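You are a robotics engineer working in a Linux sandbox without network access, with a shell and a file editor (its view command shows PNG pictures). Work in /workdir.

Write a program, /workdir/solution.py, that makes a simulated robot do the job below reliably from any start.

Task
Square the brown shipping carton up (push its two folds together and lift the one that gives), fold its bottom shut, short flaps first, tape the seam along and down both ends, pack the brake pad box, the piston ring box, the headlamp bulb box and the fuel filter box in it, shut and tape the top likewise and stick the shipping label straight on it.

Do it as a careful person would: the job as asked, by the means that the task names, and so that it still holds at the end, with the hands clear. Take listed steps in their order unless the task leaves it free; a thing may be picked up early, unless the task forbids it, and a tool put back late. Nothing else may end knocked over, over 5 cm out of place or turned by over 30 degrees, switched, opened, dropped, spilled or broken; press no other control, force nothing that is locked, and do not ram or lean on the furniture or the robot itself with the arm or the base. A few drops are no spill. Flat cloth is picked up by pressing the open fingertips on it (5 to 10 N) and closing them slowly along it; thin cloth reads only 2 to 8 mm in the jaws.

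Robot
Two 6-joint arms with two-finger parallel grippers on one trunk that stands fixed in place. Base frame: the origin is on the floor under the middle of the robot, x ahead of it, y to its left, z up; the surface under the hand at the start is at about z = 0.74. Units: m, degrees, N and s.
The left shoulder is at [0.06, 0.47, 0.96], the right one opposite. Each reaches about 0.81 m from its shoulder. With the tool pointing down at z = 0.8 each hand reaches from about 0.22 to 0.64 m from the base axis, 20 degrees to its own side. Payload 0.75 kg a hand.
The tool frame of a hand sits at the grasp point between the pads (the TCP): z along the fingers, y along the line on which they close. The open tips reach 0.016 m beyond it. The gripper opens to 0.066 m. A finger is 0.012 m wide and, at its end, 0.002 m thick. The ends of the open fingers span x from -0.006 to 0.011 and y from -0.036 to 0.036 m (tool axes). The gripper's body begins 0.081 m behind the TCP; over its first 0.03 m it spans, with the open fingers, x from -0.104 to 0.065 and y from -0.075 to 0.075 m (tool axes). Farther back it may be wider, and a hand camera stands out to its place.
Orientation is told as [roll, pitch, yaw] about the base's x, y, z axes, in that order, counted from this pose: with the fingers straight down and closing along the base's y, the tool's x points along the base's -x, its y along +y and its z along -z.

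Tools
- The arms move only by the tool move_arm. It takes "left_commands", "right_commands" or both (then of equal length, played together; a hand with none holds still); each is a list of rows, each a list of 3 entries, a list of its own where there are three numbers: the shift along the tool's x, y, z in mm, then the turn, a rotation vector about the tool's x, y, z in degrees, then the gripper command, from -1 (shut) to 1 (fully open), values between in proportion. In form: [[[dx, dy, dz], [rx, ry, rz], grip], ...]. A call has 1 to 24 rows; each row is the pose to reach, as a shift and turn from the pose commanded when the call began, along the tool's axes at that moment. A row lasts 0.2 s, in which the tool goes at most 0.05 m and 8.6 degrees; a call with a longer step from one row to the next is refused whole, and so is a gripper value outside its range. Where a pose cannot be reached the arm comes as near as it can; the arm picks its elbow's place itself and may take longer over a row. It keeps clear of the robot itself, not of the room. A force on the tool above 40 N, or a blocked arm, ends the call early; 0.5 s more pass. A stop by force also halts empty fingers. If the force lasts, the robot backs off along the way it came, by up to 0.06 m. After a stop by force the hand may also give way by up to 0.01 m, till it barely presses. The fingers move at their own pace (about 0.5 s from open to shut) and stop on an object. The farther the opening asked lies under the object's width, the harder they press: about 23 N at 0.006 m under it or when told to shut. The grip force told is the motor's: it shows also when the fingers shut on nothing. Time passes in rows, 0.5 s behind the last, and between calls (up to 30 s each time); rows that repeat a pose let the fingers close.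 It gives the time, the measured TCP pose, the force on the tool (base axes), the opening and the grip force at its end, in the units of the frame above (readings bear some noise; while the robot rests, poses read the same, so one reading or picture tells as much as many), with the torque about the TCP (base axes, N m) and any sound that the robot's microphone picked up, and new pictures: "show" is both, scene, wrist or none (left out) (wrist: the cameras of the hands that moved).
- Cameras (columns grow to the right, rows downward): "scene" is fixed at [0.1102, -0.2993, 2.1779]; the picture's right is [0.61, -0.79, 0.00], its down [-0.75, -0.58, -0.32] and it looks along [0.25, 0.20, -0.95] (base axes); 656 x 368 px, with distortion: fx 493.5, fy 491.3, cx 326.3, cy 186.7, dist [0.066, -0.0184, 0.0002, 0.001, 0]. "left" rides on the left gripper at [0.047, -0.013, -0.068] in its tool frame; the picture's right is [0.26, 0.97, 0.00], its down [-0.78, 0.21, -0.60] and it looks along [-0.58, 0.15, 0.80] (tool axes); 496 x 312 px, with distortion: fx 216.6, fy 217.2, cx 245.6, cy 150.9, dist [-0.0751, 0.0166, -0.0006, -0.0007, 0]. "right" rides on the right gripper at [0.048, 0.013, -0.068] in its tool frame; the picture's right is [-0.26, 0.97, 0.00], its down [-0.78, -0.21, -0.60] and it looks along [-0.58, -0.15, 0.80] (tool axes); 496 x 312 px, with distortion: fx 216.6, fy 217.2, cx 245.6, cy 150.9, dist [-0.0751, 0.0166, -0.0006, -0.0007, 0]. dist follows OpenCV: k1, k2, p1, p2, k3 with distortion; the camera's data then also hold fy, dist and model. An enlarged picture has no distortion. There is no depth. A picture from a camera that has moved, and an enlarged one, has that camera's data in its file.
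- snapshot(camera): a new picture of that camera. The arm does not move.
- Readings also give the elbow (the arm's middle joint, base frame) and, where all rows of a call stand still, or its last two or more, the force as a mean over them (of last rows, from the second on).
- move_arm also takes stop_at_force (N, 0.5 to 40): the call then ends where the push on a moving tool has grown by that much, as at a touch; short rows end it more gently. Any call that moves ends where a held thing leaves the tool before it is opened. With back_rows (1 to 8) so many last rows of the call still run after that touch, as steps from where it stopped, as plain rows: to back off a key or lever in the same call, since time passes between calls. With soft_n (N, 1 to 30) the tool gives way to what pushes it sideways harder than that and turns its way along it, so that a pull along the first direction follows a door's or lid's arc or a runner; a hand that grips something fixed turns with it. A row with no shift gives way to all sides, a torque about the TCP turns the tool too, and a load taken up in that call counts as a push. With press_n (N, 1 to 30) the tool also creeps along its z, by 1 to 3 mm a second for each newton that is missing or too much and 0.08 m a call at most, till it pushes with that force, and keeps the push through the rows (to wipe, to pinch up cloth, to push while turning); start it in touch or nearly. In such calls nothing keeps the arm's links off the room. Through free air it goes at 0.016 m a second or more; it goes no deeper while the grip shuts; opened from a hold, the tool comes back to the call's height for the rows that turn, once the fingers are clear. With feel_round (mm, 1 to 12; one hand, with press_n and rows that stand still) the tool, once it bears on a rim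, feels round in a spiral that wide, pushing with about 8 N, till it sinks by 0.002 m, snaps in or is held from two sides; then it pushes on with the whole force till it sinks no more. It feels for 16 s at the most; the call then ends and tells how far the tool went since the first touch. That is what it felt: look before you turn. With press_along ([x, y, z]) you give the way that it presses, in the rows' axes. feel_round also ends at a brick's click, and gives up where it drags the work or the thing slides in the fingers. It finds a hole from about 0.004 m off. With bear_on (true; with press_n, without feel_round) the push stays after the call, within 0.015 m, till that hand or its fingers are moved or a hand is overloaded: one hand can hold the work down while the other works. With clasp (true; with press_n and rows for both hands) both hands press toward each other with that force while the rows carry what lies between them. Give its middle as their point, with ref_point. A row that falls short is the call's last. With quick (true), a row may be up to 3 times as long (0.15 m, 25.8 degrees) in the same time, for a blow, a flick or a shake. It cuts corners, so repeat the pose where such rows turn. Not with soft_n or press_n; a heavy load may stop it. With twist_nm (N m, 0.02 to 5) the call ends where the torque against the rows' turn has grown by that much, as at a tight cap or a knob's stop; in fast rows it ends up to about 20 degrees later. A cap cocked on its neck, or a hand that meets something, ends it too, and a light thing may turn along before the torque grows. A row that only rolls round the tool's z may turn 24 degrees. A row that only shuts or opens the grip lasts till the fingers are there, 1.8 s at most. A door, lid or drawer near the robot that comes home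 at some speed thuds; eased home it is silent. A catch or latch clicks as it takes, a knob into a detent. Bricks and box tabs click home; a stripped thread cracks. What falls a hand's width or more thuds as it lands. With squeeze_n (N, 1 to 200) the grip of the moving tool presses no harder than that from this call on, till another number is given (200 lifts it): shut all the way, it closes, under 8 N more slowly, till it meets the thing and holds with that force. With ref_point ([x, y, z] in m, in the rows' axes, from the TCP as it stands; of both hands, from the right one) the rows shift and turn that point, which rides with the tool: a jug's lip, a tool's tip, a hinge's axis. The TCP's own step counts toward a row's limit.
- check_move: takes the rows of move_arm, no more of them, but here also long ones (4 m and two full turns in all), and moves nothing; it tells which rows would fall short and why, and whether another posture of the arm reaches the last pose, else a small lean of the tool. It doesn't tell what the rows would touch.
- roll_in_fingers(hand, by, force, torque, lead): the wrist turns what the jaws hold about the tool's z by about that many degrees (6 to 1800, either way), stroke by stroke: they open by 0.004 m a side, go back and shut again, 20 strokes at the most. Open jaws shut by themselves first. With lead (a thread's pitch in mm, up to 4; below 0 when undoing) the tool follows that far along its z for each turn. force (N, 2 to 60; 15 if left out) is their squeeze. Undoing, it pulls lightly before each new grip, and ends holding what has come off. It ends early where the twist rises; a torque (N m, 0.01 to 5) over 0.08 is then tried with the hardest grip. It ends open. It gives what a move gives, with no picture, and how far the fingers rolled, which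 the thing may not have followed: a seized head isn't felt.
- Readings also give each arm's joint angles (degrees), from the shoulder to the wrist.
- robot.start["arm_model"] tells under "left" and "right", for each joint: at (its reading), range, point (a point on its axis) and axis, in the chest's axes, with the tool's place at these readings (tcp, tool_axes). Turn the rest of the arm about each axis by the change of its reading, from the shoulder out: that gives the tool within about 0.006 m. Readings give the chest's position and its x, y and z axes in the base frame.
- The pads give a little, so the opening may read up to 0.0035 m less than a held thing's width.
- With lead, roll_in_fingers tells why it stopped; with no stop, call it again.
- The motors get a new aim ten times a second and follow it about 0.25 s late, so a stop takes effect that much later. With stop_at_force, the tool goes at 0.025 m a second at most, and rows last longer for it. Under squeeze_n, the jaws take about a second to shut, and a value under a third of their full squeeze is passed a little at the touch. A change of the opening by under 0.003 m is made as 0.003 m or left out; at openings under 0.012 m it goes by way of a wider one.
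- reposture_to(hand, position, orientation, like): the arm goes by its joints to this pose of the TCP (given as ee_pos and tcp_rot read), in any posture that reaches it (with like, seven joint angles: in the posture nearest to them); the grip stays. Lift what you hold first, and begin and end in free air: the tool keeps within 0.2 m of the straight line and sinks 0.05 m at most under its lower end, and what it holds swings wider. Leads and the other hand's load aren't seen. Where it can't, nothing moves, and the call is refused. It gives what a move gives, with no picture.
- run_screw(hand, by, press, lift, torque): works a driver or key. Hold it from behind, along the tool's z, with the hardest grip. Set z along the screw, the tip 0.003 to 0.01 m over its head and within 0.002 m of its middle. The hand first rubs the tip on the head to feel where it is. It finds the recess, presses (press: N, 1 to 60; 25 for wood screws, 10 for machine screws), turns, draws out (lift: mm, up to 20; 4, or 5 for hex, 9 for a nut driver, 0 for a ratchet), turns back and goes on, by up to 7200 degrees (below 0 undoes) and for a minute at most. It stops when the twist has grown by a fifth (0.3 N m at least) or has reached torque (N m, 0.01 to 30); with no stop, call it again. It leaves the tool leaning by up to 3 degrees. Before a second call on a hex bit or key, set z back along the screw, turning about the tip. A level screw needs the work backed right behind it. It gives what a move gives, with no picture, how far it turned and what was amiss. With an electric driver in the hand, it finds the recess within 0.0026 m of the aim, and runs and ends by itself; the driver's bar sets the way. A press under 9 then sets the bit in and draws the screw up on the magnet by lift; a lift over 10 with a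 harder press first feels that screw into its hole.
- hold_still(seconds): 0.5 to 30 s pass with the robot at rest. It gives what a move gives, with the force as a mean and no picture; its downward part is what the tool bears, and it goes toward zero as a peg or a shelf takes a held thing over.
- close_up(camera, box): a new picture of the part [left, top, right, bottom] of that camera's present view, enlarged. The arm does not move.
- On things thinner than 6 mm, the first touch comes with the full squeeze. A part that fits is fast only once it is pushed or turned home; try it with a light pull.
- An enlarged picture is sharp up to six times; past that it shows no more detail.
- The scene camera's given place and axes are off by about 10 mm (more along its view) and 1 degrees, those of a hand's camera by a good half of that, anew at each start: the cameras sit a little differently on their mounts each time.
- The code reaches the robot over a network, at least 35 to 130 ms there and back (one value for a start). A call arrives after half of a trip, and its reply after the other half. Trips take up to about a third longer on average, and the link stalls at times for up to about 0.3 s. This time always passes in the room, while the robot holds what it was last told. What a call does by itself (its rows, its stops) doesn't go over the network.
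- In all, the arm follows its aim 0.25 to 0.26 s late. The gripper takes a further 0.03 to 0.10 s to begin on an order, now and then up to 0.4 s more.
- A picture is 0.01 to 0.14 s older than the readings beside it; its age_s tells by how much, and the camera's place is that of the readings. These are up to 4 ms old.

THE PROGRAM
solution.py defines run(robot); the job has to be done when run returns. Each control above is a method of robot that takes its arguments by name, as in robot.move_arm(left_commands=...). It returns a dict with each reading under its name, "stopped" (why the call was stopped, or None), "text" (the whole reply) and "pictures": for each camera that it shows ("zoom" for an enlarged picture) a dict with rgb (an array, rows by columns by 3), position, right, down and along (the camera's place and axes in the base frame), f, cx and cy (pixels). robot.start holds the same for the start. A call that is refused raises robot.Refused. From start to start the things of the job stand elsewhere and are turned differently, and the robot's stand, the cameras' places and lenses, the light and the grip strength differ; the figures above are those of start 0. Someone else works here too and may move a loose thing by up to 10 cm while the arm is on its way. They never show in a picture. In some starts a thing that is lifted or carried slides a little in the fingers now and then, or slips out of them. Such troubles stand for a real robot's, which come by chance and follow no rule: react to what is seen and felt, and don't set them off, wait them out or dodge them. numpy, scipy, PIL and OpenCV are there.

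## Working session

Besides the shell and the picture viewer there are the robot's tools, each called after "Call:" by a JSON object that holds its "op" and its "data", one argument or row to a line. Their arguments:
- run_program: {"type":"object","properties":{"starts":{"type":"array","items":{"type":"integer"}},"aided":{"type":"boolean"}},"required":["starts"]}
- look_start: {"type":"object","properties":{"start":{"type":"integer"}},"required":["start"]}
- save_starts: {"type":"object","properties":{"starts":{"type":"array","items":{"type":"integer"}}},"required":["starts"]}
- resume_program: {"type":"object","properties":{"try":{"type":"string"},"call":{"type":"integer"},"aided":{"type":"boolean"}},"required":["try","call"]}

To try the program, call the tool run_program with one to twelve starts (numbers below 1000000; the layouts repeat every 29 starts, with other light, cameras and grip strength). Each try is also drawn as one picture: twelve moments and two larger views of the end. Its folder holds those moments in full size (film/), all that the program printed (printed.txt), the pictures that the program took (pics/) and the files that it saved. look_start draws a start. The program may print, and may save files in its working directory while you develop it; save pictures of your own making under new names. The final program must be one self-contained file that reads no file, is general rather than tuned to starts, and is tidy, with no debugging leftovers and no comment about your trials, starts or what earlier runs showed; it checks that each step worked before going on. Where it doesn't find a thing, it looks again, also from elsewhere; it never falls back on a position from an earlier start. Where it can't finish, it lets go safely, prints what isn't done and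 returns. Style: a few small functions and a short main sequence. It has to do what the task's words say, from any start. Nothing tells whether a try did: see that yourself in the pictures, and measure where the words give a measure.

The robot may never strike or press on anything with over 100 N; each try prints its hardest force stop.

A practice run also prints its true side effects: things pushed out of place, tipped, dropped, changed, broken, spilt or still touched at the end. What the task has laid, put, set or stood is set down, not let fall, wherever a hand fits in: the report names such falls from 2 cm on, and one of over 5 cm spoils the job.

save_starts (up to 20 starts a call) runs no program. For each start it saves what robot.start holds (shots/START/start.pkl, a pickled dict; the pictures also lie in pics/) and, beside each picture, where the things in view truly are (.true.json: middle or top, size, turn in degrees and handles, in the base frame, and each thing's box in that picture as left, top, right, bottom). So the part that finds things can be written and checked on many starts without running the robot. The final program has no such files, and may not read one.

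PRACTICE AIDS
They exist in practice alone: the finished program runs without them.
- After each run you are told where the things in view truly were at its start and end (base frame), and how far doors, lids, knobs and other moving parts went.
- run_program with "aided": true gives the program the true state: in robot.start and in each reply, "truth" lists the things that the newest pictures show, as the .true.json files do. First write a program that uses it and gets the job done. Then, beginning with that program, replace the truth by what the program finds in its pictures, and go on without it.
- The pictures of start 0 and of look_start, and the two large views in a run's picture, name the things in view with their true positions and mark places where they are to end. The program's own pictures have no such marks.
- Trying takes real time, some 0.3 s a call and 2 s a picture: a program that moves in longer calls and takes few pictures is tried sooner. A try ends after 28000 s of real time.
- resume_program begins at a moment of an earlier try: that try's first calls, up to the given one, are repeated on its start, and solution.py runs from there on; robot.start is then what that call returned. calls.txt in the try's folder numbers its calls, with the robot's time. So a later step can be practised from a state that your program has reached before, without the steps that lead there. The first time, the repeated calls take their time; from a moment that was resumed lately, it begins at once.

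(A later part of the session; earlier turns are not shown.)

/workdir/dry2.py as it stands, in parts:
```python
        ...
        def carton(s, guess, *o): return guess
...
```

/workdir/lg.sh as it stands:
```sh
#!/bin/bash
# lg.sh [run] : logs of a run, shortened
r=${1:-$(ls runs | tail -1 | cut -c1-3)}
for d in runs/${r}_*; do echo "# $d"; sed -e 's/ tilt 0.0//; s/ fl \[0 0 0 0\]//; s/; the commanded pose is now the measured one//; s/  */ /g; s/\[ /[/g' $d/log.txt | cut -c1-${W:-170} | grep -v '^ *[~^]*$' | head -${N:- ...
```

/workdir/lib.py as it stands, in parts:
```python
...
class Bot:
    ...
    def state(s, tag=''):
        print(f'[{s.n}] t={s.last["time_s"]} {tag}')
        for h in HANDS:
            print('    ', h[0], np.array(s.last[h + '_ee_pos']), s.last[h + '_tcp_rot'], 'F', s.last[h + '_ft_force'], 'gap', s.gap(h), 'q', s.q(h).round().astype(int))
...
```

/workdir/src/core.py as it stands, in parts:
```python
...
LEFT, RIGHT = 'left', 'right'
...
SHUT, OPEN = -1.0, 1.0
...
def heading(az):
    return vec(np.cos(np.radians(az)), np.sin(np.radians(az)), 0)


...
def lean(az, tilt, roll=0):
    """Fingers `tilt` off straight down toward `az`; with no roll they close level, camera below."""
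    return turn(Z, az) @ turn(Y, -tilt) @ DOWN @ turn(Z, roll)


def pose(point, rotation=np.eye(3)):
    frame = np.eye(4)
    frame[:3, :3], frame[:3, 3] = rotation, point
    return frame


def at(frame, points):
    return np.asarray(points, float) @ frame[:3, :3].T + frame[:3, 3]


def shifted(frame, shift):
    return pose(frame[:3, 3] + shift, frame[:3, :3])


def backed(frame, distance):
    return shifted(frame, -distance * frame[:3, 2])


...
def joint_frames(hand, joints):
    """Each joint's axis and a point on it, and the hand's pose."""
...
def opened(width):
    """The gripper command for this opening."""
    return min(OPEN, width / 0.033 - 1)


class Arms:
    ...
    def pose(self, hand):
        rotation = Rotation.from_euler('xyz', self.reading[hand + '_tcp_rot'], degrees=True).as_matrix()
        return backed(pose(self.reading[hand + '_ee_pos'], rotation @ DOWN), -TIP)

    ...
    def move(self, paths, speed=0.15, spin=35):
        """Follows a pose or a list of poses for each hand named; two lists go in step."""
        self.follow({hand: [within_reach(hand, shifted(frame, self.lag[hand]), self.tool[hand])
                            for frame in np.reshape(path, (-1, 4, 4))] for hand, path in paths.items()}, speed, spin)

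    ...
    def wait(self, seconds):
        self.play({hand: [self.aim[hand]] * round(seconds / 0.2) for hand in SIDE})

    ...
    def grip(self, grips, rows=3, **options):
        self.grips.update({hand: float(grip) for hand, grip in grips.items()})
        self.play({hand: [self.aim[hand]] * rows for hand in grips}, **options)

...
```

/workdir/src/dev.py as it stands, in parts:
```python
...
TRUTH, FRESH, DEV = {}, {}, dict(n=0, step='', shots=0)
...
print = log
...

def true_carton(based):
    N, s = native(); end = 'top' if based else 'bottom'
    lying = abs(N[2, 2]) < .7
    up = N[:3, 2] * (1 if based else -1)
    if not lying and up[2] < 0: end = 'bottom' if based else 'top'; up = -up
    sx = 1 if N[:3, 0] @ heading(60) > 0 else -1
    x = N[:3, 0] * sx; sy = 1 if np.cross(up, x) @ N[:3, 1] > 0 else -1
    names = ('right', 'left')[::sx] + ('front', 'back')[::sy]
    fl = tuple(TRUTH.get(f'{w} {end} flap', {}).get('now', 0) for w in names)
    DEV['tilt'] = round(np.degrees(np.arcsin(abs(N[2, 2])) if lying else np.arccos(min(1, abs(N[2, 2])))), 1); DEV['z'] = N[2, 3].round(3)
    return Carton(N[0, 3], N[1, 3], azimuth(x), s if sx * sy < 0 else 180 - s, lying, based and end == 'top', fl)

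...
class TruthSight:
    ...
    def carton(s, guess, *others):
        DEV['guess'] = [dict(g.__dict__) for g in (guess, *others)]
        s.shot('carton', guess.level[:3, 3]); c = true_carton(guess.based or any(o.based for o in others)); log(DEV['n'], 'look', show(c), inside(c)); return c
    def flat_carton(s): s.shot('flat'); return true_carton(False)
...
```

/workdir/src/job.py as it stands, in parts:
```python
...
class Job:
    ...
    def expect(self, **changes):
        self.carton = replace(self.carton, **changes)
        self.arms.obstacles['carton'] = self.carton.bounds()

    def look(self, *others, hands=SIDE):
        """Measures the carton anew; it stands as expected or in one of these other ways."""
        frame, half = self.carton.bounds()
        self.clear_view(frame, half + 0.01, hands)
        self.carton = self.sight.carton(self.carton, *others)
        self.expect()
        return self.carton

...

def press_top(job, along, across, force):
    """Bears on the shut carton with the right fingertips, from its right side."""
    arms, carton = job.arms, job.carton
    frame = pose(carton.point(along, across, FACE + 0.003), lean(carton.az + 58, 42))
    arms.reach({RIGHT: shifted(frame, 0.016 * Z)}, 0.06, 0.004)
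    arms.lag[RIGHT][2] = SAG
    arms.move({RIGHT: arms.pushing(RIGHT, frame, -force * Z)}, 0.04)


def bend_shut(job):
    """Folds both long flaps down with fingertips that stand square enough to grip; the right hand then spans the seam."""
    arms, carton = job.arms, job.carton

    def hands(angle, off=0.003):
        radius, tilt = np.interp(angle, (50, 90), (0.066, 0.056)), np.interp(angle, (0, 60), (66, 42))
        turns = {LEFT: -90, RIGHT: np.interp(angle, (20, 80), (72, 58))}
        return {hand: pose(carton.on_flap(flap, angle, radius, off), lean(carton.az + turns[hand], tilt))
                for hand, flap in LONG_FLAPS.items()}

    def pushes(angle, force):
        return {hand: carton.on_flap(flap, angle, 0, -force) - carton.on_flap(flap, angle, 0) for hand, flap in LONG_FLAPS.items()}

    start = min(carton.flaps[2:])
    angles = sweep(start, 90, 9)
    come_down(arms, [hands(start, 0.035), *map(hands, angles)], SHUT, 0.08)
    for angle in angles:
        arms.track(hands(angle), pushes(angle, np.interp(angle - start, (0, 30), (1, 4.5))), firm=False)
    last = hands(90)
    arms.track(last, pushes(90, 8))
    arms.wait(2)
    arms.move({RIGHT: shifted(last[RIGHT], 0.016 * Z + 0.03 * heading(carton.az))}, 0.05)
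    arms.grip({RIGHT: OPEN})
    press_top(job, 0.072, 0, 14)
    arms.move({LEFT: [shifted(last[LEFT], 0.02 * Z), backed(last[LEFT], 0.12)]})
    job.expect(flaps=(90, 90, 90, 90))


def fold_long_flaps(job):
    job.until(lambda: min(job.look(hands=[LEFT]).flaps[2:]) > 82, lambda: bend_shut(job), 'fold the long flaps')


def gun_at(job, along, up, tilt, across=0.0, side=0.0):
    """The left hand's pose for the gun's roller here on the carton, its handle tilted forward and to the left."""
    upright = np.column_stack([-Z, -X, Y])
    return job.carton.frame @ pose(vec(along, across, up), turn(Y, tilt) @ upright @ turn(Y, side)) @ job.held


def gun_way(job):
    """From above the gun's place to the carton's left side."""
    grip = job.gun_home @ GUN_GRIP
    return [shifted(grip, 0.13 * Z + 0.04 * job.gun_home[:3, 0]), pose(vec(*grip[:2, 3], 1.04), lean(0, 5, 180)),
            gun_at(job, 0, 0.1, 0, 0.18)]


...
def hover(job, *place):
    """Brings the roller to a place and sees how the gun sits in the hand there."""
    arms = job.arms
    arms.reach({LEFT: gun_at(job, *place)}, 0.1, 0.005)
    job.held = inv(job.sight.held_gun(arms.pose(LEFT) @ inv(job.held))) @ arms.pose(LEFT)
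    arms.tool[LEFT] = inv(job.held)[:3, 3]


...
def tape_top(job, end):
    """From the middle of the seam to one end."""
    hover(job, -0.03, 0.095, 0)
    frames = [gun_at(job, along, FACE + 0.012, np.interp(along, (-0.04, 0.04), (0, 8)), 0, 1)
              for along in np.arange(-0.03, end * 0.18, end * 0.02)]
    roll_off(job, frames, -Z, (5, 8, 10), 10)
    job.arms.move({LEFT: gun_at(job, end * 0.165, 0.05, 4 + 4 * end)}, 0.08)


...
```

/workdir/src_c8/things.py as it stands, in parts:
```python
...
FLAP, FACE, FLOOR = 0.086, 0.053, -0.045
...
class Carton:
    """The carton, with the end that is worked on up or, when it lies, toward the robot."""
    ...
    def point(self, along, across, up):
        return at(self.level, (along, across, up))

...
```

```bash
cd /workdir && ls runs | tail -12; N=60 W=200 ./lg.sh 119; N=40 W=200 ./lg.sh 118
```

```text
111_start17
112_start17
113_start17
114_start17
115_start0
115_start15
115_start25
115_start28
116_start0
117_start25
118_start0
119_start25
# runs/119_start25
== 5 fold_long_flaps call 148 t=244.1
149 look (0.421,0.012) az 53 sh 89 fl [92 88 -24 -19] 
 151 L [169 31 281] F[2 -9 4] g0 R [-201 -74 476] F[2 -1 0] g0 (0.421,0.012) az 53 sh 89 fl [92 88 -24 -19] 
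 160 reached L [2 145 148] F[-1 0 3] g0 R [-1 -146 136] F[1 -1 -4] g0 
 164 reached L [1 145 98] F[-1 -1 2] g0 R [-3 -146 96] F[2 -3 1] g0 
 166 L [3 119 107] F[1 5 0] g0 R [0 -112 106] F[-6 3 0] g0 (0.421,0.012) az 53 sh 89 fl [92 88 -24 -18] 
 168 L [-10 115 112] F[2 5 0] g0 R [0 -97 98] F[14 -8 -1] g0 (0.430,0.012) az 49 sh 89 fl [92 88 -20 -14] 
 170 L [-15 106 116] F[2 7 0] g0 R [-4 -91 106] F[1 -2 -4] g0 (0.434,0.013) az 48 sh 88 fl [92 88 -12 -7] 
 172 L [-14 96 116] F[2 9 -1] g0 R [-3 -78 115] F[6 -5 -3] g0 (0.435,0.013) az 48 sh 88 fl [92 88 -1 0] 
 174 L [-13 87 115] F[2 8 0] g0 R [-4 -65 115] F[8 -6 -1] g0 (0.435,0.013) az 48 sh 88 fl [92 88 10 8] 
 176 L [-13 77 112] F[1 9 0] g0 R [-5 -58 115] F[15 -9 -1] g0 (0.435,0.013) az 48 sh 88 fl [92 88 16 15] 
 178 L [-14 69 109] F[1 10 2] g0 R [-7 -53 112] F[1 -4 -1] g0 (0.436,0.012) az 48 sh 88 fl [92 88 21 22] 
 180 L [-14 61 106] F[2 10 2] g0 R [-8 -48 104] F[12 -10 3] g0 (0.436,0.011) az 48 sh 88 fl [92 88 27 30] 
 182 L [-12 50 101] F[2 9 4] g0 R [-7 -40 99] F[9 -7 3] g0 (0.435,0.012) az 48 sh 88 fl [92 89 36 41] 
 184 L [-10 42 93] F[1 8 6] g0 R [-7 -34 95] F[-1 -5 3] g0 (0.433,0.014) az 48 sh 88 fl [92 89 43 52] 
 186 L [-10 34 82] F[0 7 5] g0 R [-8 -25 84] F[15 -5 6] g0 (0.430,0.017) az 48 sh 88 fl [92 89 57 66] 
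 188 L [-9 31 74] F[0 0 8] g0 R [-8 -19 73] F[16 -4 6] g0 (0.429,0.017) az 48 sh 88 fl [92 89 70 76] 
 190 L [-10 30 67] F[-2 -5 9] g0 R [-9 -16 64] F[13 -1 6] g0 (0.430,0.017) az 48 sh 88 fl [92 90 80 85] 
 192 L [-10 31 62] F[-2 -7 14] g0 R [-9 -17 63] F[4 1 8] g0 (0.430,0.016) az 48 sh 88 fl [92 90 81 90] 
 194 R [-10 -17 54] F[0 4 9] g0 (0.430,0.016) az 48 sh 88 fl [92 90 90 90] 
 196 
 198 R [24 -40 75] F[-13 2 0] g0 (0.430,0.016) az 48 sh 88 fl [92 90 56 90] 
 200 R [26 -46 76] F[-12 2 0] g66 (0.429,0.015) az 47 sh 88 fl [92 90 65 90] 
 205 reached R [63 12 72] F[-2 1 -2] g66 (0.428,0.016) az 47 sh 88 fl [92 90 70 90] 
 207 R [62 14 57] F[-18 1 24] g66 (0.428,0.016) az 47 sh 88 fl [92 94 82 90] 
 209 L [-17 117 131] F[-2 -7 0] g0 R [62 13 57] F[-15 1 26] g66 (0.429,0.016) az 47 sh 88 fl [92 95 82 90] 
211 look (0.429,0.016) az 47 sh 88 fl [92 95 82 90] 
== end call 211 t 298.1
# runs/118_start0
== 5 fold_long_flaps call 165 t=272.6
166 look (0.375,0.052) az 44 sh 88 fl [90 90 -20 -24] 
 168 L [35 153 453] F[-1 3 -7] g0 R [-28 -233 177] F[-7 1 -2] g0 (0.375,0.052) az 44 sh 88 fl [90 90 -20 -24] 
 177 reached L [3 146 150] F[-1 -1 0] g0 R [-3 -146 145] F[-7 3 -2] g0 
 180 reached L [3 145 100] F[1 -1 3] g0 R [-4 -147 98] F[0 1 2] g0 
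 182 L [4 120 110] F[2 4 -1] g0 R [-3 -115 95] F[12 -5 -2] g0 
 184 L [4 110 113] F[2 6 -1] g0 R [-2 -110 106] F[7 -3 -3] g0 (0.375,0.052) az 44 sh 88 fl [90 90 -15 -17] 
 186 L [1 99 117] F[0 8 -1] g0 R [-3 -103 113] F[5 -4 -2] g0 (0.376,0.053) az 44 sh 88 fl [90 90 -7 -7] 
 188 L [0 80 118] F[1 6 -2] g0 R [1 -94 117] F[13 -6 -2] g0 (0.369,0.057) az 43 sh 88 fl [90 90 1 9] 
 190 L [2 70 116] F[0 8 0] g0 R [-2 -82 115] F[10 -5 0] g0 (0.369,0.057) az 43 sh 88 fl [90 90 13 17] 
 192 L [1 60 113] F[0 8 0] g0 R [-3 -80 109] F[2 -4 -2] g0 (0.369,0.057) az 43 sh 88 fl [90 90 16 25] 
 194 L [1 53 109] F[1 10 1] g0 R [0 -72 110] F[0 -5 -2] g0 (0.370,0.057) az 43 sh 88 fl [90 90 23 32] 
 196 L [1 45 103] F[2 11 1] g0 R [3 -67 108] F[10 -8 3] g0 (0.370,0.057) az 43 sh 88 fl [90 90 28 40] 
 198 L [1 38 97] F[1 12 1] g0 R [2 -55 101] F[12 -7 4] g0 (0.371,0.056) az 43 sh 88 fl [90 90 41 49] 
 200 L [1 32 90] F[0 12 3] g0 R [3 -49 95] F[13 -7 6] g0 (0.371,0.055) az 43 sh 88 fl [90 90 50 57] 
 202 L [1 27 82] F[-1 11 3] g0 R [2 -41 83] F[13 -6 5] g0 (0.370,0.055) az 43 sh 88 fl [90 90 67 66] 
 204 L [2 23 76] F[-1 4 7] g0 R [-1 -34 72] F[11 -4 5] g0 (0.370,0.054) az 42 sh 88 fl [90 90 81 73] 
 206 L [1 21 67] F[-2 0 7] g0 R [-2 -32 63] F[11 -3 6] g0 (0.369,0.056) az 42 sh 88 fl [90 90 90 82] 
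 208 L [2 20 58] F[-2 0 10] g0 R [-2 -31 63] F[5 -2 9] g0 (0.367,0.058) az 42 sh 88 
 210 (0.368,0.057) az 43 sh 88 
 212 (0.368,0.058) az 43 sh 88 
 214 R [23 -28 76] F[-12 -1 1] g0 (0.368,0.058) az 42 sh 88 fl [90 90 77 90] 
 216 R [27 -37 77] F[-9 -1 1] g65 (0.368,0.058) az 43 sh 88 fl [90 90 78 90] 
 221 reached R [73 -3 74] F[3 1 4] g65 (0.368,0.058) az 43 sh 88 fl [90 90 79 90] 
 223 R [72 -3 64] F[-15 -1 25] g66 (0.368,0.058) az 43 sh 88 fl [91 92 88 90] 
 225 L [9 99 138] F[-1 -5 0] g0 R [72 -3 64] F[-11 -1 27] g65 (0.366,0.060) az 43 sh 88 fl [91 93 88 90] 
227 look (0.366,0.060) az 43 sh 88 fl [91 93 88 90] 
== end call 227 t 322.3
```

```bash
cd /workdir && python3 - <<'E'
import re
s=open('src/job.py').read()
s=s.replace("""    arms.wait(2)
    arms.move({RIGHT: shifted(last[RIGHT], 0.016 * Z + 0.03 * heading(carton.az))}, 0.05)""","""    job.expect(flaps=(90, 90, 90, 90))
    job.look(hands=[])
    arms.wait(2)
    arms.move({RIGHT: shifted(last[RIGHT], 0.016 * Z + 0.03 * heading(carton.az))}, 0.05)""")
s=s.replace("""backed(last[LEFT], 0.12)]})
    job.expect(flaps=(90, 90, 90, 90))
""","""backed(last[LEFT], 0.12)]})
""")
s=s.replace("press_top(job, 0.072, 0, 14)","press_top(job, 0.072, -0.003, 12)")
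s=s.replace("min(job.look(hands=[LEFT]).flaps[2:]) > 82","min(job.look(hands=[LEFT]).flaps[2:]) > 78")
open('src/job.py','w').write(s)
E
N=100 W=200 ./lg.sh 115 | sed -n '/start15/,/start25/p'; ./b.py -r 115:15 7 -v tape_seam -l 7
```

```text
# runs/115_start15
== 0 survey call 1 t=0.0
== 1 square_up call 6 t=7.5
14 look (0.349,-0.147) az 93 sh 2 lying 
34 look (0.358,-0.131) az 95 sh 90 lying 
== 2 stand_up call 34 t=65.5
36 look (0.358,-0.131) az 95 sh 90 lying 
54 look (0.338,-0.035) az 44 sh 75 fl [0 0 -1 0] 
== 3 spread call 54 t=94.8
56 look (0.338,-0.035) az 44 sh 75 fl [0 0 -1 0] 
79 look (0.337,-0.037) az 35 sh 98 fl [0 0 -23 -25] 
== 4 fold_short_flaps call 79 t=142.3
81 look (0.337,-0.037) az 35 sh 98 fl [0 0 -23 -25] 
110 look (0.338,-0.051) az 27 sh 88 fl [101 101 -23 -24] 
== 5 fold_long_flaps call 110 t=190.7
112 look (0.338,-0.051) az 27 sh 88 fl [101 101 -23 -24] 
137 look (0.345,-0.039) az 25 sh 89 fl [101 104 91 91] 
== 6 take_gun call 137 t=229.5
== 7 tape_seam call 152 t=258.4
 874, in tape_top
 roll_off(job, frames, -Z, (5, 8, 10), 10)
 File "solution.py", line 859, in roll_off
 aside, force = take_hold(job, frames[0], way, forces)
 File "solution.py", line 853, in take_hold
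 raise Trouble('the tape did not take')
<run_path>.Trouble: the tape did not take
== end call 181 t 293.2
# runs/115_start25
resume 115_start15 call 152
```

Call:
{"op": "run_program", "data": {
  "starts": [15],
  "aided": true
}}

```text
start 15: the program ran to its end; ended at 12 s after 13 calls; force stops 0; side effects: none; picture: runs/120_start15/film.png
truly, at the start (base frame, m): brake pad box middle [0.449, -0.461, 0.764], turned -91.0 degrees; brown shipping carton inside top [0.301, -0.066, 0.828], turned -87.0 degrees; piston ring box middle [0.349, -0.467, 0.76], turned -84.0 degrees; headlamp bulb box middle [0.458, -0.611, 0.769], turned -86.0 degrees; fuel filter box middle [0.358, -0.617, 0.768], turned -89.0 degrees; shipping label middle [0.468, 0.368, 0.824], turned -87.0 degrees; brown shipping carton left bottom flap middle [0.254, -0.033, 0.749], turned to 0.0 degrees (shut 90.0, open 0.0); brown shipping carton left wall middle [0.344, -0.029, 0.749], turned to 2.0 degrees (shut 90.0, open 0.0); brown shipping carton front bottom flap middle [0.252, -0.069, 0.742], turned to 0.0 degrees (shut 90.0, open 0.0); brown shipping carton left top flap middle [0.434, -0.025, 0.749], turned to 0.0 degrees (shut 90.0, open 0.0); brown shipping carton front top flap middle [0.439, -0.06, 0.742], turned to 0.0 degrees (shut 90.0, open 0.0); brown shipping carton back bottom flap middle [0.26, -0.238, 0.752], turned to 0.0 degrees (shut 90.0, open 0.0); brown shipping carton back wall middle [0.354, -0.234, 0.752], turned to 178.0 degrees (shut 90.0, open 0.0); brown shipping carton back top flap middle [0.447, -0.229, 0.752], turned to 0.0 degrees (shut 90.0, open 0.0); red tape gun middle [0.415, 0.218, 0.778], turned 3.0 degrees; spares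 board middle [0.404, -0.549, 0.75], turned -177.0 degrees
truly, at the end (base frame, m): brake pad box middle [0.449, -0.461, 0.764], turned -91.0 degrees; brown shipping carton inside top [0.301, -0.066, 0.828], turned -87.0 degrees; piston ring box middle [0.349, -0.467, 0.76], turned -84.0 degrees; headlamp bulb box middle [0.458, -0.611, 0.769], turned -86.0 degrees; fuel filter box middle [0.358, -0.617, 0.768], turned -89.0 degrees; shipping label middle [0.468, 0.368, 0.824], turned -87.0 degrees; brown shipping carton back wall middle [0.354, -0.234, 0.752], turned to 178.0 degrees (shut 90.0, open 0.0); brown shipping carton back bottom flap middle [0.26, -0.238, 0.752], turned to 0.0 degrees (shut 90.0, open 0.0); brown shipping carton back top flap middle [0.447, -0.229, 0.752], turned to 0.0 degrees (shut 90.0, open 0.0); spares board middle [0.404, -0.549, 0.75], turned -177.0 degrees
truly, parts that move: brown shipping carton left bottom flap turns from 90 (shut) to 0 (open) degrees: 0 at the start, 0 to 0 on the way, 0 at the end; brown shipping carton left wall turns from 90 (shut) to 0 (open) degrees: 2 at the start, 2 to 2 on the way, 2 at the end; brown shipping carton front bottom flap turns from 90 (shut) to 0 (open) degrees: 0 at the start, 0 to 0 on the way, 0 at the end; brown shipping carton left top flap turns from 90 (shut) to 0 (open) degrees: 0 at the start, 0 to 0 on the way, 0 at the end; brown shipping carton front top flap turns from 90 (shut) to 0 (open) degrees: 0 at the start, 0 to 0 on the way, 0 at the end; brown shipping carton back bottom flap turns from 90 (shut) to 0 (open) degrees: 0 at the start, 0 to 0 on the way, 0 at the end; brown shipping carton back wall turns from 90 (shut) to 0 (open) degrees: 178 at the start,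 178 to 178 on the way, 178 at the end; brown shipping carton back top flap turns from 90 (shut) to 0 (open) degrees: 0 at the start, 0 to 0 on the way, 0 at the end
```

Call:
{"op": "resume_program", "data": {
  "try": "115_start15",
  "call": 152,
  "aided": true
}}

```text
start 15: the program ran to its end; ended at 294 s after 45 calls; force stops 0; side effects: spares carton back bottom is still touched; spares carton front bottom is still touched; tape gun is still touched; picture: runs/121_start15/film.png
truly, at the start (base frame, m): brake pad box middle [0.449, -0.461, 0.764], turned -91.0 degrees; brown shipping carton inside top [0.301, -0.066, 0.828], turned -87.0 degrees; piston ring box middle [0.349, -0.467, 0.76], turned -84.0 degrees; headlamp bulb box middle [0.458, -0.611, 0.769], turned -86.0 degrees; fuel filter box middle [0.358, -0.617, 0.768], turned -89.0 degrees; shipping label middle [0.468, 0.368, 0.824], turned -87.0 degrees; brown shipping carton left bottom flap middle [0.254, -0.033, 0.749], turned to 0.0 degrees (shut 90.0, open 0.0); brown shipping carton left wall middle [0.344, -0.029, 0.749], turned to 2.0 degrees (shut 90.0, open 0.0); brown shipping carton front bottom flap middle [0.252, -0.069, 0.742], turned to 0.0 degrees (shut 90.0, open 0.0); brown shipping carton left top flap middle [0.434, -0.025, 0.749], turned to 0.0 degrees (shut 90.0, open 0.0); brown shipping carton front top flap middle [0.439, -0.06, 0.742], turned to 0.0 degrees (shut 90.0, open 0.0); brown shipping carton back bottom flap middle [0.26, -0.238, 0.752], turned to 0.0 degrees (shut 90.0, open 0.0); brown shipping carton back wall middle [0.354, -0.234, 0.752], turned to 178.0 degrees (shut 90.0, open 0.0); brown shipping carton back top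 flap middle [0.447, -0.229, 0.752], turned to 0.0 degrees (shut 90.0, open 0.0); red tape gun middle [0.415, 0.218, 0.778], turned 3.0 degrees; spares board middle [0.404, -0.549, 0.75], turned -177.0 degrees
truly, at the end (base frame, m): brake pad box middle [0.449, -0.461, 0.764], turned -91.0 degrees; brown shipping carton inside top [0.345, -0.038, 0.921], turned -155.0 degrees; piston ring box middle [0.349, -0.467, 0.76], turned -84.0 degrees; headlamp bulb box middle [0.458, -0.611, 0.769], turned -86.0 degrees; fuel filter box middle [0.358, -0.617, 0.768], turned -89.0 degrees; shipping label middle [0.468, 0.368, 0.824], turned -87.0 degrees; brown shipping carton left bottom flap middle [0.417, -0.004, 0.913], turned to 103.6 degrees (shut 90.0, open 0.0); brown shipping carton back bottom flap middle [0.363, -0.078, 0.926], turned to 90.8 degrees (shut 90.0, open 0.0); brown shipping carton front bottom flap middle [0.327, 0.002, 0.926], turned to 91.0 degrees (shut 90.0, open 0.0); red tape gun middle [0.278, -0.08, 1.11], turned 115.0 degrees; brown shipping carton left wall middle [0.455, 0.013, 0.876], turned to 89.5 degrees (shut 90.0, open 0.0); brown shipping carton back wall middle [0.381, -0.117, 0.876], turned to 90.5 degrees (shut 90.0, open 0.0); brown shipping carton left top flap middle [0.455, 0.013, 0.786], turned to 0.1 degrees (shut 90.0, open 0.0); brown shipping carton right wall middle [0.234, -0.09, 0.876], turned to 89.5 degrees (shut 90.0, open 0.0); brown shipping carton back top flap middle [0.381, -0.118, 0.783], turned to -1.8 degrees (shut 90.0, open 0.0); brown shipping carton front top flap middle [0.31, 0.039, 0.783], turned to 3.4 degrees (shut 90.0, open 0.0)
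truly, parts that move: brown shipping carton left bottom flap turns from 90 (shut) to 0 (open) degrees: 0 at the start, 0 to 156.3 on the way, 103.6 at the end; brown shipping carton left wall turns from 90 (shut) to 0 (open) degrees: 2 at the start, 2 to 135 on the way, 89.5 at the end; brown shipping carton front bottom flap turns from 90 (shut) to 0 (open) degrees: 0 at the start, -47 to 91 on the way, 91 at the end; brown shipping carton left top flap turns from 90 (shut) to 0 (open) degrees: 0 at the start, 0 to 0.1 on the way, 0.1 at the end; brown shipping carton front top flap turns from 90 (shut) to 0 (open) degrees: 0 at the start, -3.3 to 5.2 on the way, 3.4 at the end; brown shipping carton back bottom flap turns from 90 (shut) to 0 (open) degrees: 0 at the start, -44.2 to 90.8 on the way, 90.8 at the end; brown shipping carton back wall turns from 90 (shut) to 0 (open) degrees: 178 at the start, 45 to 178 on the way, 90.5 at the end; brown shipping carton back top flap turns from 90 (shut) to 0 (open) degrees: 0 at the start, -2 to 3.5 on the way, -1.8 at the end
```

```bash
cd /workdir && N=60 W=200 ./lg.sh
```

```text
# runs/121_start15
== 7 tape_seam call 153 t=258.4
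 158 reached (0.345,-0.038) az 25 sh 90 fl [101 104 91 91] GUN [-21 45 117] est [-33 -1 96] lean -6 side -18 piv 27 tw 2 F[-1 2 -4] d[0 1 -1 0 0 0] 
 164 reached GUN [-32 42 102] est [-29 -2 96] lean -0 side -14 piv 13 tw 1 F[1 4 -1] d[0 1 -1 0 -1 1] 
 166 GUN [-38 51 67] est [-35 3 59] lean 1 side -17 piv 11 tw 1 F[1 -1 -1] d[0 1 -1 0 0 1] 
 168 GUN [-38 50 68] est [-35 1 59] lean 0 side -17 piv 11 tw 1 F[0 5 2] d[0 2 -1 0 1 2] 
 170 GUN [-37 50 67] est [-36 -1 58] lean 0 side -18 piv 10 tw 1 F[-1 5 6] d[0 2 -1 0 1 2] 
 172 GUN [-36 44 95] est [-33 -6 86] lean 1 side -17 piv 10 tw 1 F[-1 7 -7] d[0 0 -1 -1 0 0] 
 177 reached GUN [-33 65 106] est [-29 13 99] lean 0 side -16 piv 10 tw 1 F[1 0 -2] d[0 1 -1 0 0 1] 
 179 GUN [-40 69 71] est [-36 19 62] lean 2 side -18 piv 11 tw 1 F[0 -1 -1] d[0 1 0 0 0 1] 
 181 GUN [-40 71 69] est [-37 18 58] lean 2 side -19 piv 9 tw 1 F[-1 3 2] d[0 1 -1 0 0 1] 
 183 GUN [-39 70 68] est [-37 16 57] lean 2 side -19 piv 9 tw 1 F[-1 4 4] d[0 1 -1 0 1 1] 
 185 GUN [-27 64 92] est [-23 12 83] lean 0 side -18 piv 10 tw 1 F[0 1 -8] d[0 0 -2 -1 0 0] 
 189 reached GUN [-30 48 103] est [-28 -19 88] lean -1 side -22 piv 5 tw 0 F[1 13 -7] d[0 1 -2 0 0 1] 
 191 GUN [-36 59 79] est [-34 -17 57] lean 0 side -27 piv 1 tw 0 F[0 -1 -1] d[0 1 -1 0 0 1] 
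 193 GUN [-39 62 71] est [-37 -13 48] lean 2 side -28 piv 1 tw 0 F[0 1 -3] d[0 1 -1 1 0 0] 
 195 GUN [-39 63 69] est [-38 -12 46] lean 1 side -28 piv 1 tw 0 F[-1 3 1] d[0 1 -1 0 1 1] 
 197 GUN [-30 50 105] est [-28 -27 85] lean 1 side -26 piv 1 tw 0 F[0 6 -8] d[0 0 -1 0 0 0] 
 883, in tape_top
 roll_off(job, frames, -Z, (5, 8, 10), 10)
 File "solution.py", line 868, in roll_off
 aside, force = take_hold(job, frames[0], way, forces)
 File "solution.py", line 862, in take_hold
 raise Trouble('the tape did not take')
<run_path>.Trouble: the tape did not take
== end call 197 t 293.9
```

View /workdir/runs/121_start15/film.png

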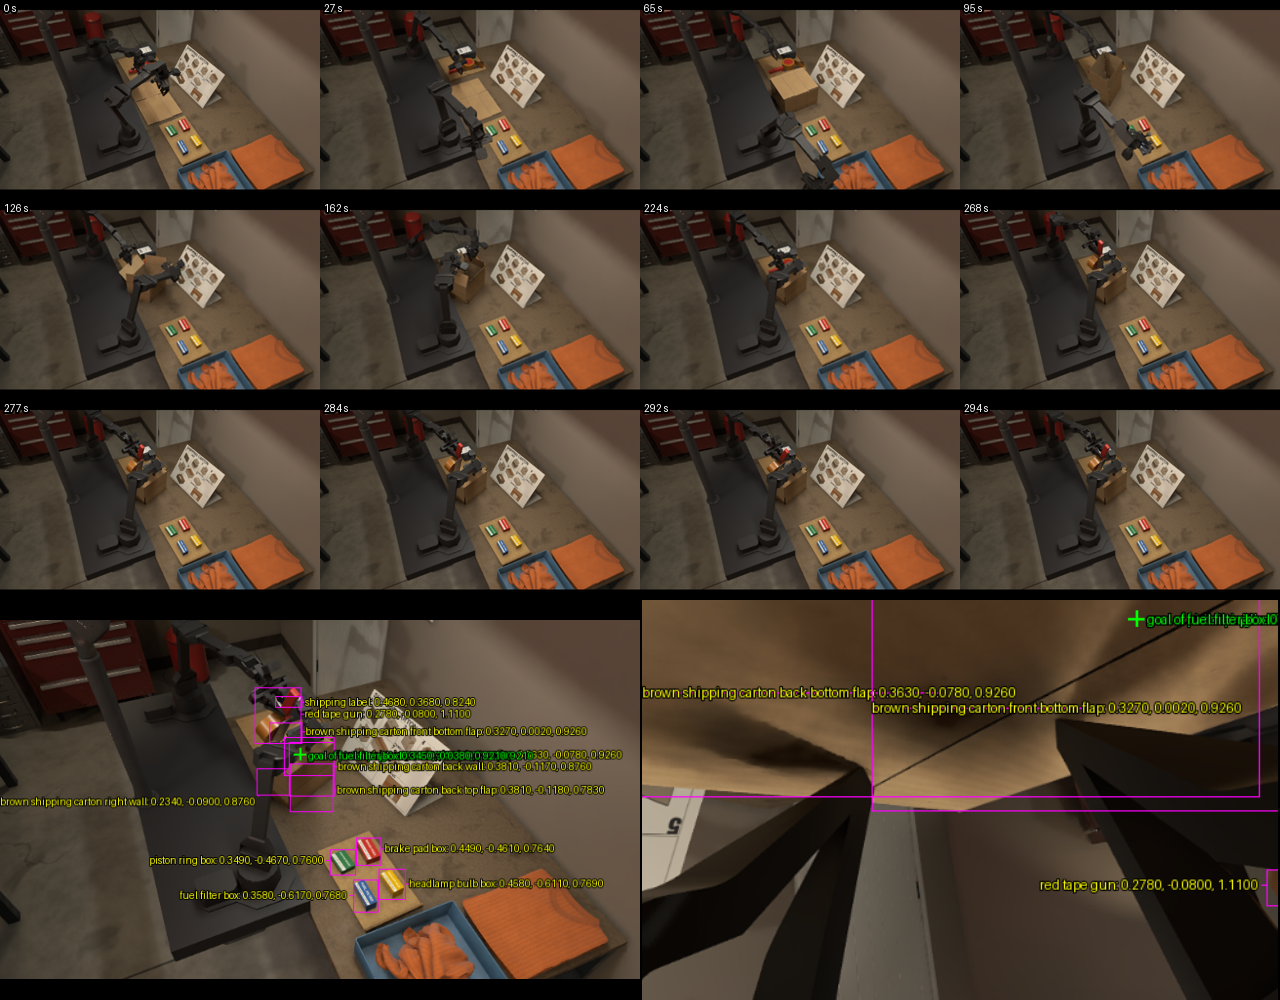

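```bash
cd /workdir && cat > k6.py <<'E'
import pickle,sys,glob
exec(open('src/core.py').read()+open('src/things.py').read())
np.set_printoptions(precision=0,suppress=True,linewidth=200)
for run,k in (('115_start15',7),('102_start17',16)):
    f=open(f'runs/{run}/state.pkl','rb')
    while True:
        try: s=pickle.load(f)
        except EOFError: break
        if s['k']==k: st=s
    c=Carton(**st['job']['carton']); F=joint_frames(RIGHT,st['q'][RIGHT])[2]
    L=inv(c.frame)@F
    print(run,c.x,c.y,c.az,'tip',L[:3,3]*1000,'z axis',L[:3,2]*100)
    for p in ((0,.076,-.1),(0,-.076,-.1),(-.104,0,-.1),(-.104,.03,-.1),(-.104,-.03,-.1),(.08,0,-.1),(0,0,-.216)): print(p,at(L,p)*1000)
    print('elbow',at(inv(c.frame),joint_frames(RIGHT,st['q'][RIGHT])[1][2])*1000)
E
python3 k6.py; ls runs/121_start15 runs/121_start15/film runs/121_start15/pics | head -60
```

```text
115_start15 0.3453152963314428 -0.039101839700432864 24.912244003365814 tip [62. -1. 60.] z axis [ 34.  56. -75.]
(0, 0.076, -0.1) [-38. -19. 135.]
(0, -0.076, -0.1) [ 93. -95. 137.]
(-0.104, 0, -0.1) [ 66.  11. 204.]
(-0.104, 0.03, -0.1) [ 40.  26. 204.]
(-0.104, -0.03, -0.1) [ 92.  -4. 205.]
(0.08, 0, -0.1) [  -2. -110.   83.]
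(0, 0, -0.216) [ -12. -122.  223.]
elbow [-275. -214.  334.]
102_start17 0.3865388727423987 0.022767576966381313 39.86158756310316 tip [72.  2. 55.] z axis [ 35.  54. -76.]
(0, 0.076, -0.1) [-28. -13. 129.]
(0, -0.076, -0.1) [102. -91. 134.]
(-0.104, 0, -0.1) [ 76.  18. 199.]
(-0.104, 0.03, -0.1) [ 50.  33. 198.]
(-0.104, -0.03, -0.1) [102.   2. 200.]
(0.08, 0, -0.1) [   7. -105.   80.]
(0, 0, -0.216) [  -4. -114.  220.]
elbow [-292. -142.  299.]
runs/121_start15:
calls.txt
film
film.png
log.txt
pics
printed.txt
solution.py
state.pkl

runs/121_start15/film:
00_0s.png
01_27s.png
02_65s.png
03_95s.png
04_126s.png
05_162s.png
06_224s.png
07_268s.png
08_277s.png
09_284s.png
10_292s.png
11_294s.png

runs/121_start15/pics:
184_scene.json
184_scene.png
189_scene.json
189_scene.png
190_scene.json
190_scene.png
195_scene.json
195_scene.png
197_scene.json
197_scene.png
199_scene.json
199_scene.png
201_scene.json
201_scene.png
203_scene.json
203_scene.png
208_scene.json
208_scene.png
210_scene.json
210_scene.png
212_scene.json
212_scene.png
214_scene.json
214_scene.png
216_scene.json
216_scene.png
220_scene.json
220_scene.png
222_scene.json
222_scene.png
224_scene.json
224_scene.png
226_scene.json
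226_scene.png
228_scene.json
```

```bash
cd /workdir && python3 - <<'E'
s=open('src/job.py').read()
s=s.replace('''def press_top(job, along, across, force):
    """Bears on the shut carton with the right fingertips, from its right side."""
    arms, carton = job.arms, job.carton
    frame = pose(carton.point(along, across, FACE + 0.003), lean(carton.az + 58, 42))''','''def press_top(job, along, across, force, az=58, tilt=46):
    """Bears on the shut carton with the right fingertips, from its right side."""
    arms, carton = job.arms, job.carton
    frame = pose(carton.point(along, across, FACE + 0.003), lean(carton.az + az, tilt))''')
s=s.replace("""    arms.grip({RIGHT: OPEN})
    press_top(job, 0.072, -0.003, 12)""","""    arms.grip({RIGHT: opened(0.054)})
    press_top(job, 0.088, -0.003, 12, 48, 42)""")
s=s.replace("gun_at(job, 0, 0.1, 0, 0.18)]","gun_at(job, -0.05, 0.1, 0, 0.18)]")
s=s.replace("""    hover(job, -0.03, 0.095, 0)
    frames = [gun_at(job, along, FACE + 0.012, np.interp(along, (-0.04, 0.04), (0, 8)), 0, 1)
              for along in np.arange(-0.03, end * 0.18, end * 0.02)]""","""    start = -0.035 if end < 0 else -0.045
    hover(job, start, 0.095, -2)
    frames = [gun_at(job, along, FACE + 0.012, np.interp(along, (-0.04, 0.04), (-2, 8)), 0, 1)
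              for along in np.arange(start, end * 0.18, end * 0.02)]""")
open('src/job.py','w').write(s)
s=open('src/dev.py').read()
s=s.replace("def true_carton(based):","def true_carton(based, guess=None):")
s=s.replace("""    DEV['tilt'] =""","""    if guess is not None and not lying: fl = tuple(f if f'{w} {end} flap' in FRESH else g for f, g, w in zip(fl, guess.flaps, names))
    DEV['tilt'] =""")
s=s.replace("c = true_carton(guess.based or any(o.based for o in others));","c = true_carton(guess.based or any(o.based for o in others), guess);")
open('src/dev.py','w').write(s)
E
./b.py -r 115:15 5 -v tape_seam -s
```

```text
resume 115_start15 call 110
```

Call:
{"op": "resume_program", "data": {
  "try": "115_start15",
  "call": 110,
  "aided": true
}}

```text
start 15: the program ran to its end; ended at 314 s after 108 calls; force stops 0; side effects: spares carton back bottom is still touched; spares carton front bottom is still touched; tape gun is still touched; picture: runs/122_start15/film.png
truly, at the start (base frame, m): brake pad box middle [0.449, -0.461, 0.764], turned -91.0 degrees; brown shipping carton inside top [0.301, -0.066, 0.828], turned -87.0 degrees; piston ring box middle [0.349, -0.467, 0.76], turned -84.0 degrees; headlamp bulb box middle [0.458, -0.611, 0.769], turned -86.0 degrees; fuel filter box middle [0.358, -0.617, 0.768], turned -89.0 degrees; shipping label middle [0.468, 0.368, 0.824], turned -87.0 degrees; brown shipping carton left bottom flap middle [0.254, -0.033, 0.749], turned to 0.0 degrees (shut 90.0, open 0.0); brown shipping carton left wall middle [0.344, -0.029, 0.749], turned to 2.0 degrees (shut 90.0, open 0.0); brown shipping carton front bottom flap middle [0.252, -0.069, 0.742], turned to 0.0 degrees (shut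 90.0, open 0.0); brown shipping carton left top flap middle [0.434, -0.025, 0.749], turned to 0.0 degrees (shut 90.0, open 0.0); brown shipping carton front top flap middle [0.439, -0.06, 0.742], turned to 0.0 degrees (shut 90.0, open 0.0); brown shipping carton back bottom flap middle [0.26, -0.238, 0.752], turned to 0.0 degrees (shut 90.0, open 0.0); brown shipping carton back wall middle [0.354, -0.234, 0.752], turned to 178.0 degrees (shut 90.0, open 0.0); brown shipping carton back top flap middle [0.447, -0.229, 0.752], turned to 0.0 degrees (shut 90.0, open 0.0); red tape gun middle [0.415, 0.218, 0.778], turned 3.0 degrees; spares board middle [0.404, -0.549, 0.75], turned -177.0 degrees
truly, at the end (base frame, m): brown shipping carton middle [0.335, 0.048, 0.876], turned -151.0 degrees; brake pad box middle [0.449, -0.461, 0.764], turned -91.0 degrees; brown shipping carton inside top [0.377, -0.028, 0.921], turned -151.0 degrees; piston ring box middle [0.349, -0.467, 0.76], turned -84.0 degrees; headlamp bulb box middle [0.458, -0.611, 0.769], turned -86.0 degrees; fuel filter box middle [0.358, -0.617, 0.768], turned -89.0 degrees; shipping label middle [0.468, 0.368, 0.824], turned -87.0 degrees; brown shipping carton back bottom flap middle [0.403, -0.063, 0.927], turned to 90.3 degrees (shut 90.0, open 0.0); brown shipping carton left bottom flap middle [0.449, 0.01, 0.921], turned to 93.5 degrees (shut 90.0, open 0.0); brown shipping carton front bottom flap middle [0.356, 0.01, 0.928], turned to 88.5 degrees (shut 90.0, open 0.0); red tape gun middle [0.308, -0.073, 1.112], turned 113.0 degrees; brown shipping carton back wall middle [0.424, -0.101, 0.876], turned to 87.9 degrees (shut 90.0, open 0.0); brown shipping carton right bottom flap middle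 [0.31, -0.063, 0.923], turned to 90.0 degrees (shut 90.0, open 0.0); brown shipping carton left wall middle [0.487, 0.032, 0.876], turned to 92.1 degrees (shut 90.0, open 0.0); brown shipping carton right wall middle [0.273, -0.085, 0.876], turned to 92.1 degrees (shut 90.0, open 0.0); brown shipping carton back top flap middle [0.423, -0.1, 0.783], turned to 2.2 degrees (shut 90.0, open 0.0)
truly, parts that move: brown shipping carton left bottom flap turns from 90 (shut) to 0 (open) degrees: 0 at the start, 0 to 156.3 on the way, 93.5 at the end; brown shipping carton left wall turns from 90 (shut) to 0 (open) degrees: 2 at the start, 2 to 135 on the way, 92.1 at the end; brown shipping carton front bottom flap turns from 90 (shut) to 0 (open) degrees: 0 at the start, -47 to 89.3 on the way, 88.5 at the end; brown shipping carton left top flap turns from 90 (shut) to 0 (open) degrees: 0 at the start, 0 to 0.1 on the way, 0.1 at the end; brown shipping carton front top flap turns from 90 (shut) to 0 (open) degrees: 0 at the start, -3.3 to 5.2 on the way, -0.1 at the end; brown shipping carton back bottom flap turns from 90 (shut) to 0 (open) degrees: 0 at the start, -44.2 to 90.3 on the way, 90.3 at the end; brown shipping carton back wall turns from 90 (shut) to 0 (open) degrees: 178 at the start, 45 to 178 on the way, 87.9 at the end; brown shipping carton back top flap turns from 90 (shut) to 0 (open) degrees: 0 at the start, -1.4 to 3.5 on the way, 2.2 at the end
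```

```bash
cd /workdir; N=150 W=190 ./lg.sh | sed -e 's/ F\[.*d\[[^]]*\]//'
```

```text
# runs/122_start15
== 5 fold_long_flaps call 111 t=190.8
113 look (0.338,-0.051) az 27 sh 88 fl [101 101 -23 -24] 
 NOTE 120 left hand out of reach, approached as far as the arm can: row 1 (row 1: the arm can't take that pose from this posture; short by 0.007 m and 0.0 degrees)
 NOTE 133 left hand out of reach, approached as far as the arm can: row 1 (row 1: the arm can't take that pose from this posture; short by 0.009 m and 3.0 degrees)
 NOTE 134 left hand out of reach, approached as far as the arm can: row 1 (row 1: the arm can't take that pose from this posture; short by 0.014 m and 3.0 degrees)
 NOTE 135 left hand out of reach, approached as far as the arm can: row 1 (row 1: the arm can't take that pose from this posture; short by 0.007 m and 2.0 degrees)
 NOTE 136 left hand out of reach, approached as far as the arm can: row 1 (row 1: the arm can't take that pose from this posture; short by 0.01 m and 2.0 degrees)
 NOTE 137 left hand out of reach, approached as far as the arm can: row 1 (row 1: the arm can't take that pose from this posture; short by 0.008 m and 2.0 degrees)
144 look (0.343,-0.046) az 24 sh 88 fl [90 94 90 82] 
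155 look (0.379,-0.025) az 28 sh 92 fl [90 94 87 86] 
== 6 take_gun call 155 t=241.6
== 7 tape_seam call 173 t=275.4
 178 reached (0.379,-0.026) az 29 sh 92 fl [90 94 89 87] GUN [-24 46 119] est [-32 0 96] lean -7 side -18 piv 28 tw 2 
 186 reached (0.379,-0.026) az 29 sh 92 fl [90 94 90 88] GUN [-33 52 103] est [-35 2 90] lean -4 side -19 piv 11 tw 1 
 188 (0.380,-0.026) az 29 sh 92 fl [90 94 90 89] GUN [-39 64 79] est [-39 4 62] lean -3 side -23 piv 7 tw 1 
 190 GUN [-42 69 73] est [-42 7 53] lean -1 side -25 piv 6 tw 1 
 192 (0.380,-0.027) az 29 sh 92 fl [90 94 90 89] GUN [-43 74 71] est [-44 8 47] lean -1 side -27 piv 4 tw 0 
 194 (0.380,-0.026) az 29 sh 92 fl [90 94 90 88] GUN [-25 60 109] est [-26 -8 88] lean -4 side -25 piv 4 tw 0 
 198 reached (0.379,-0.026) az 29 sh 92 fl [90 94 90 88] GUN [-34 84 113] est [-35 19 91] lean -4 side -25 piv 5 tw 0 
 200 GUN [-39 89 85] est [-39 24 63] lean -2 side -26 piv 5 tw 0 
 202 GUN [-41 91 76] est [-42 25 51] lean -1 side -27 piv 4 tw 0 
 204 GUN [-43 92 70] est [-42 27 46] lean -0 side -28 piv 4 tw 0 
 206 GUN [-26 74 115] est [-26 5 94] lean -3 side -25 piv 4 tw 0 
 210 reached GUN [-36 53 109] est [-35 -16 88] lean -3 side -25 piv 4 tw 0 
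 212 (0.379,-0.026) az 29 sh 92 fl [90 94 90 89] GUN [-41 73 92] est [-40 -11 58] lean -3 side -33 piv -3 tw -0 
 214 GUN [-43 75 90] est [-42 -11 55] lean -2 side -34 piv -3 tw -0 
 216 GUN [-43 83 89] est [-44 -9 47] lean -1 side -37 piv -6 tw -1 
 218 (0.380,-0.026) az 29 sh 92 fl [90 94 90 88] GUN [-25 73 124] est [-25 -22 83] lean -4 side -36 piv -7 tw -1 
 884, in tape_top
 roll_off(job, frames, -Z, (5, 8, 10), 10)
 File "solution.py", line 868, in roll_off
 aside, force = take_hold(job, frames[0], way, forces)
 File "solution.py", line 862, in take_hold
 raise Trouble('the tape did not take')
<run_path>.Trouble: the tape did not take
== end call 218 t 314.0
```

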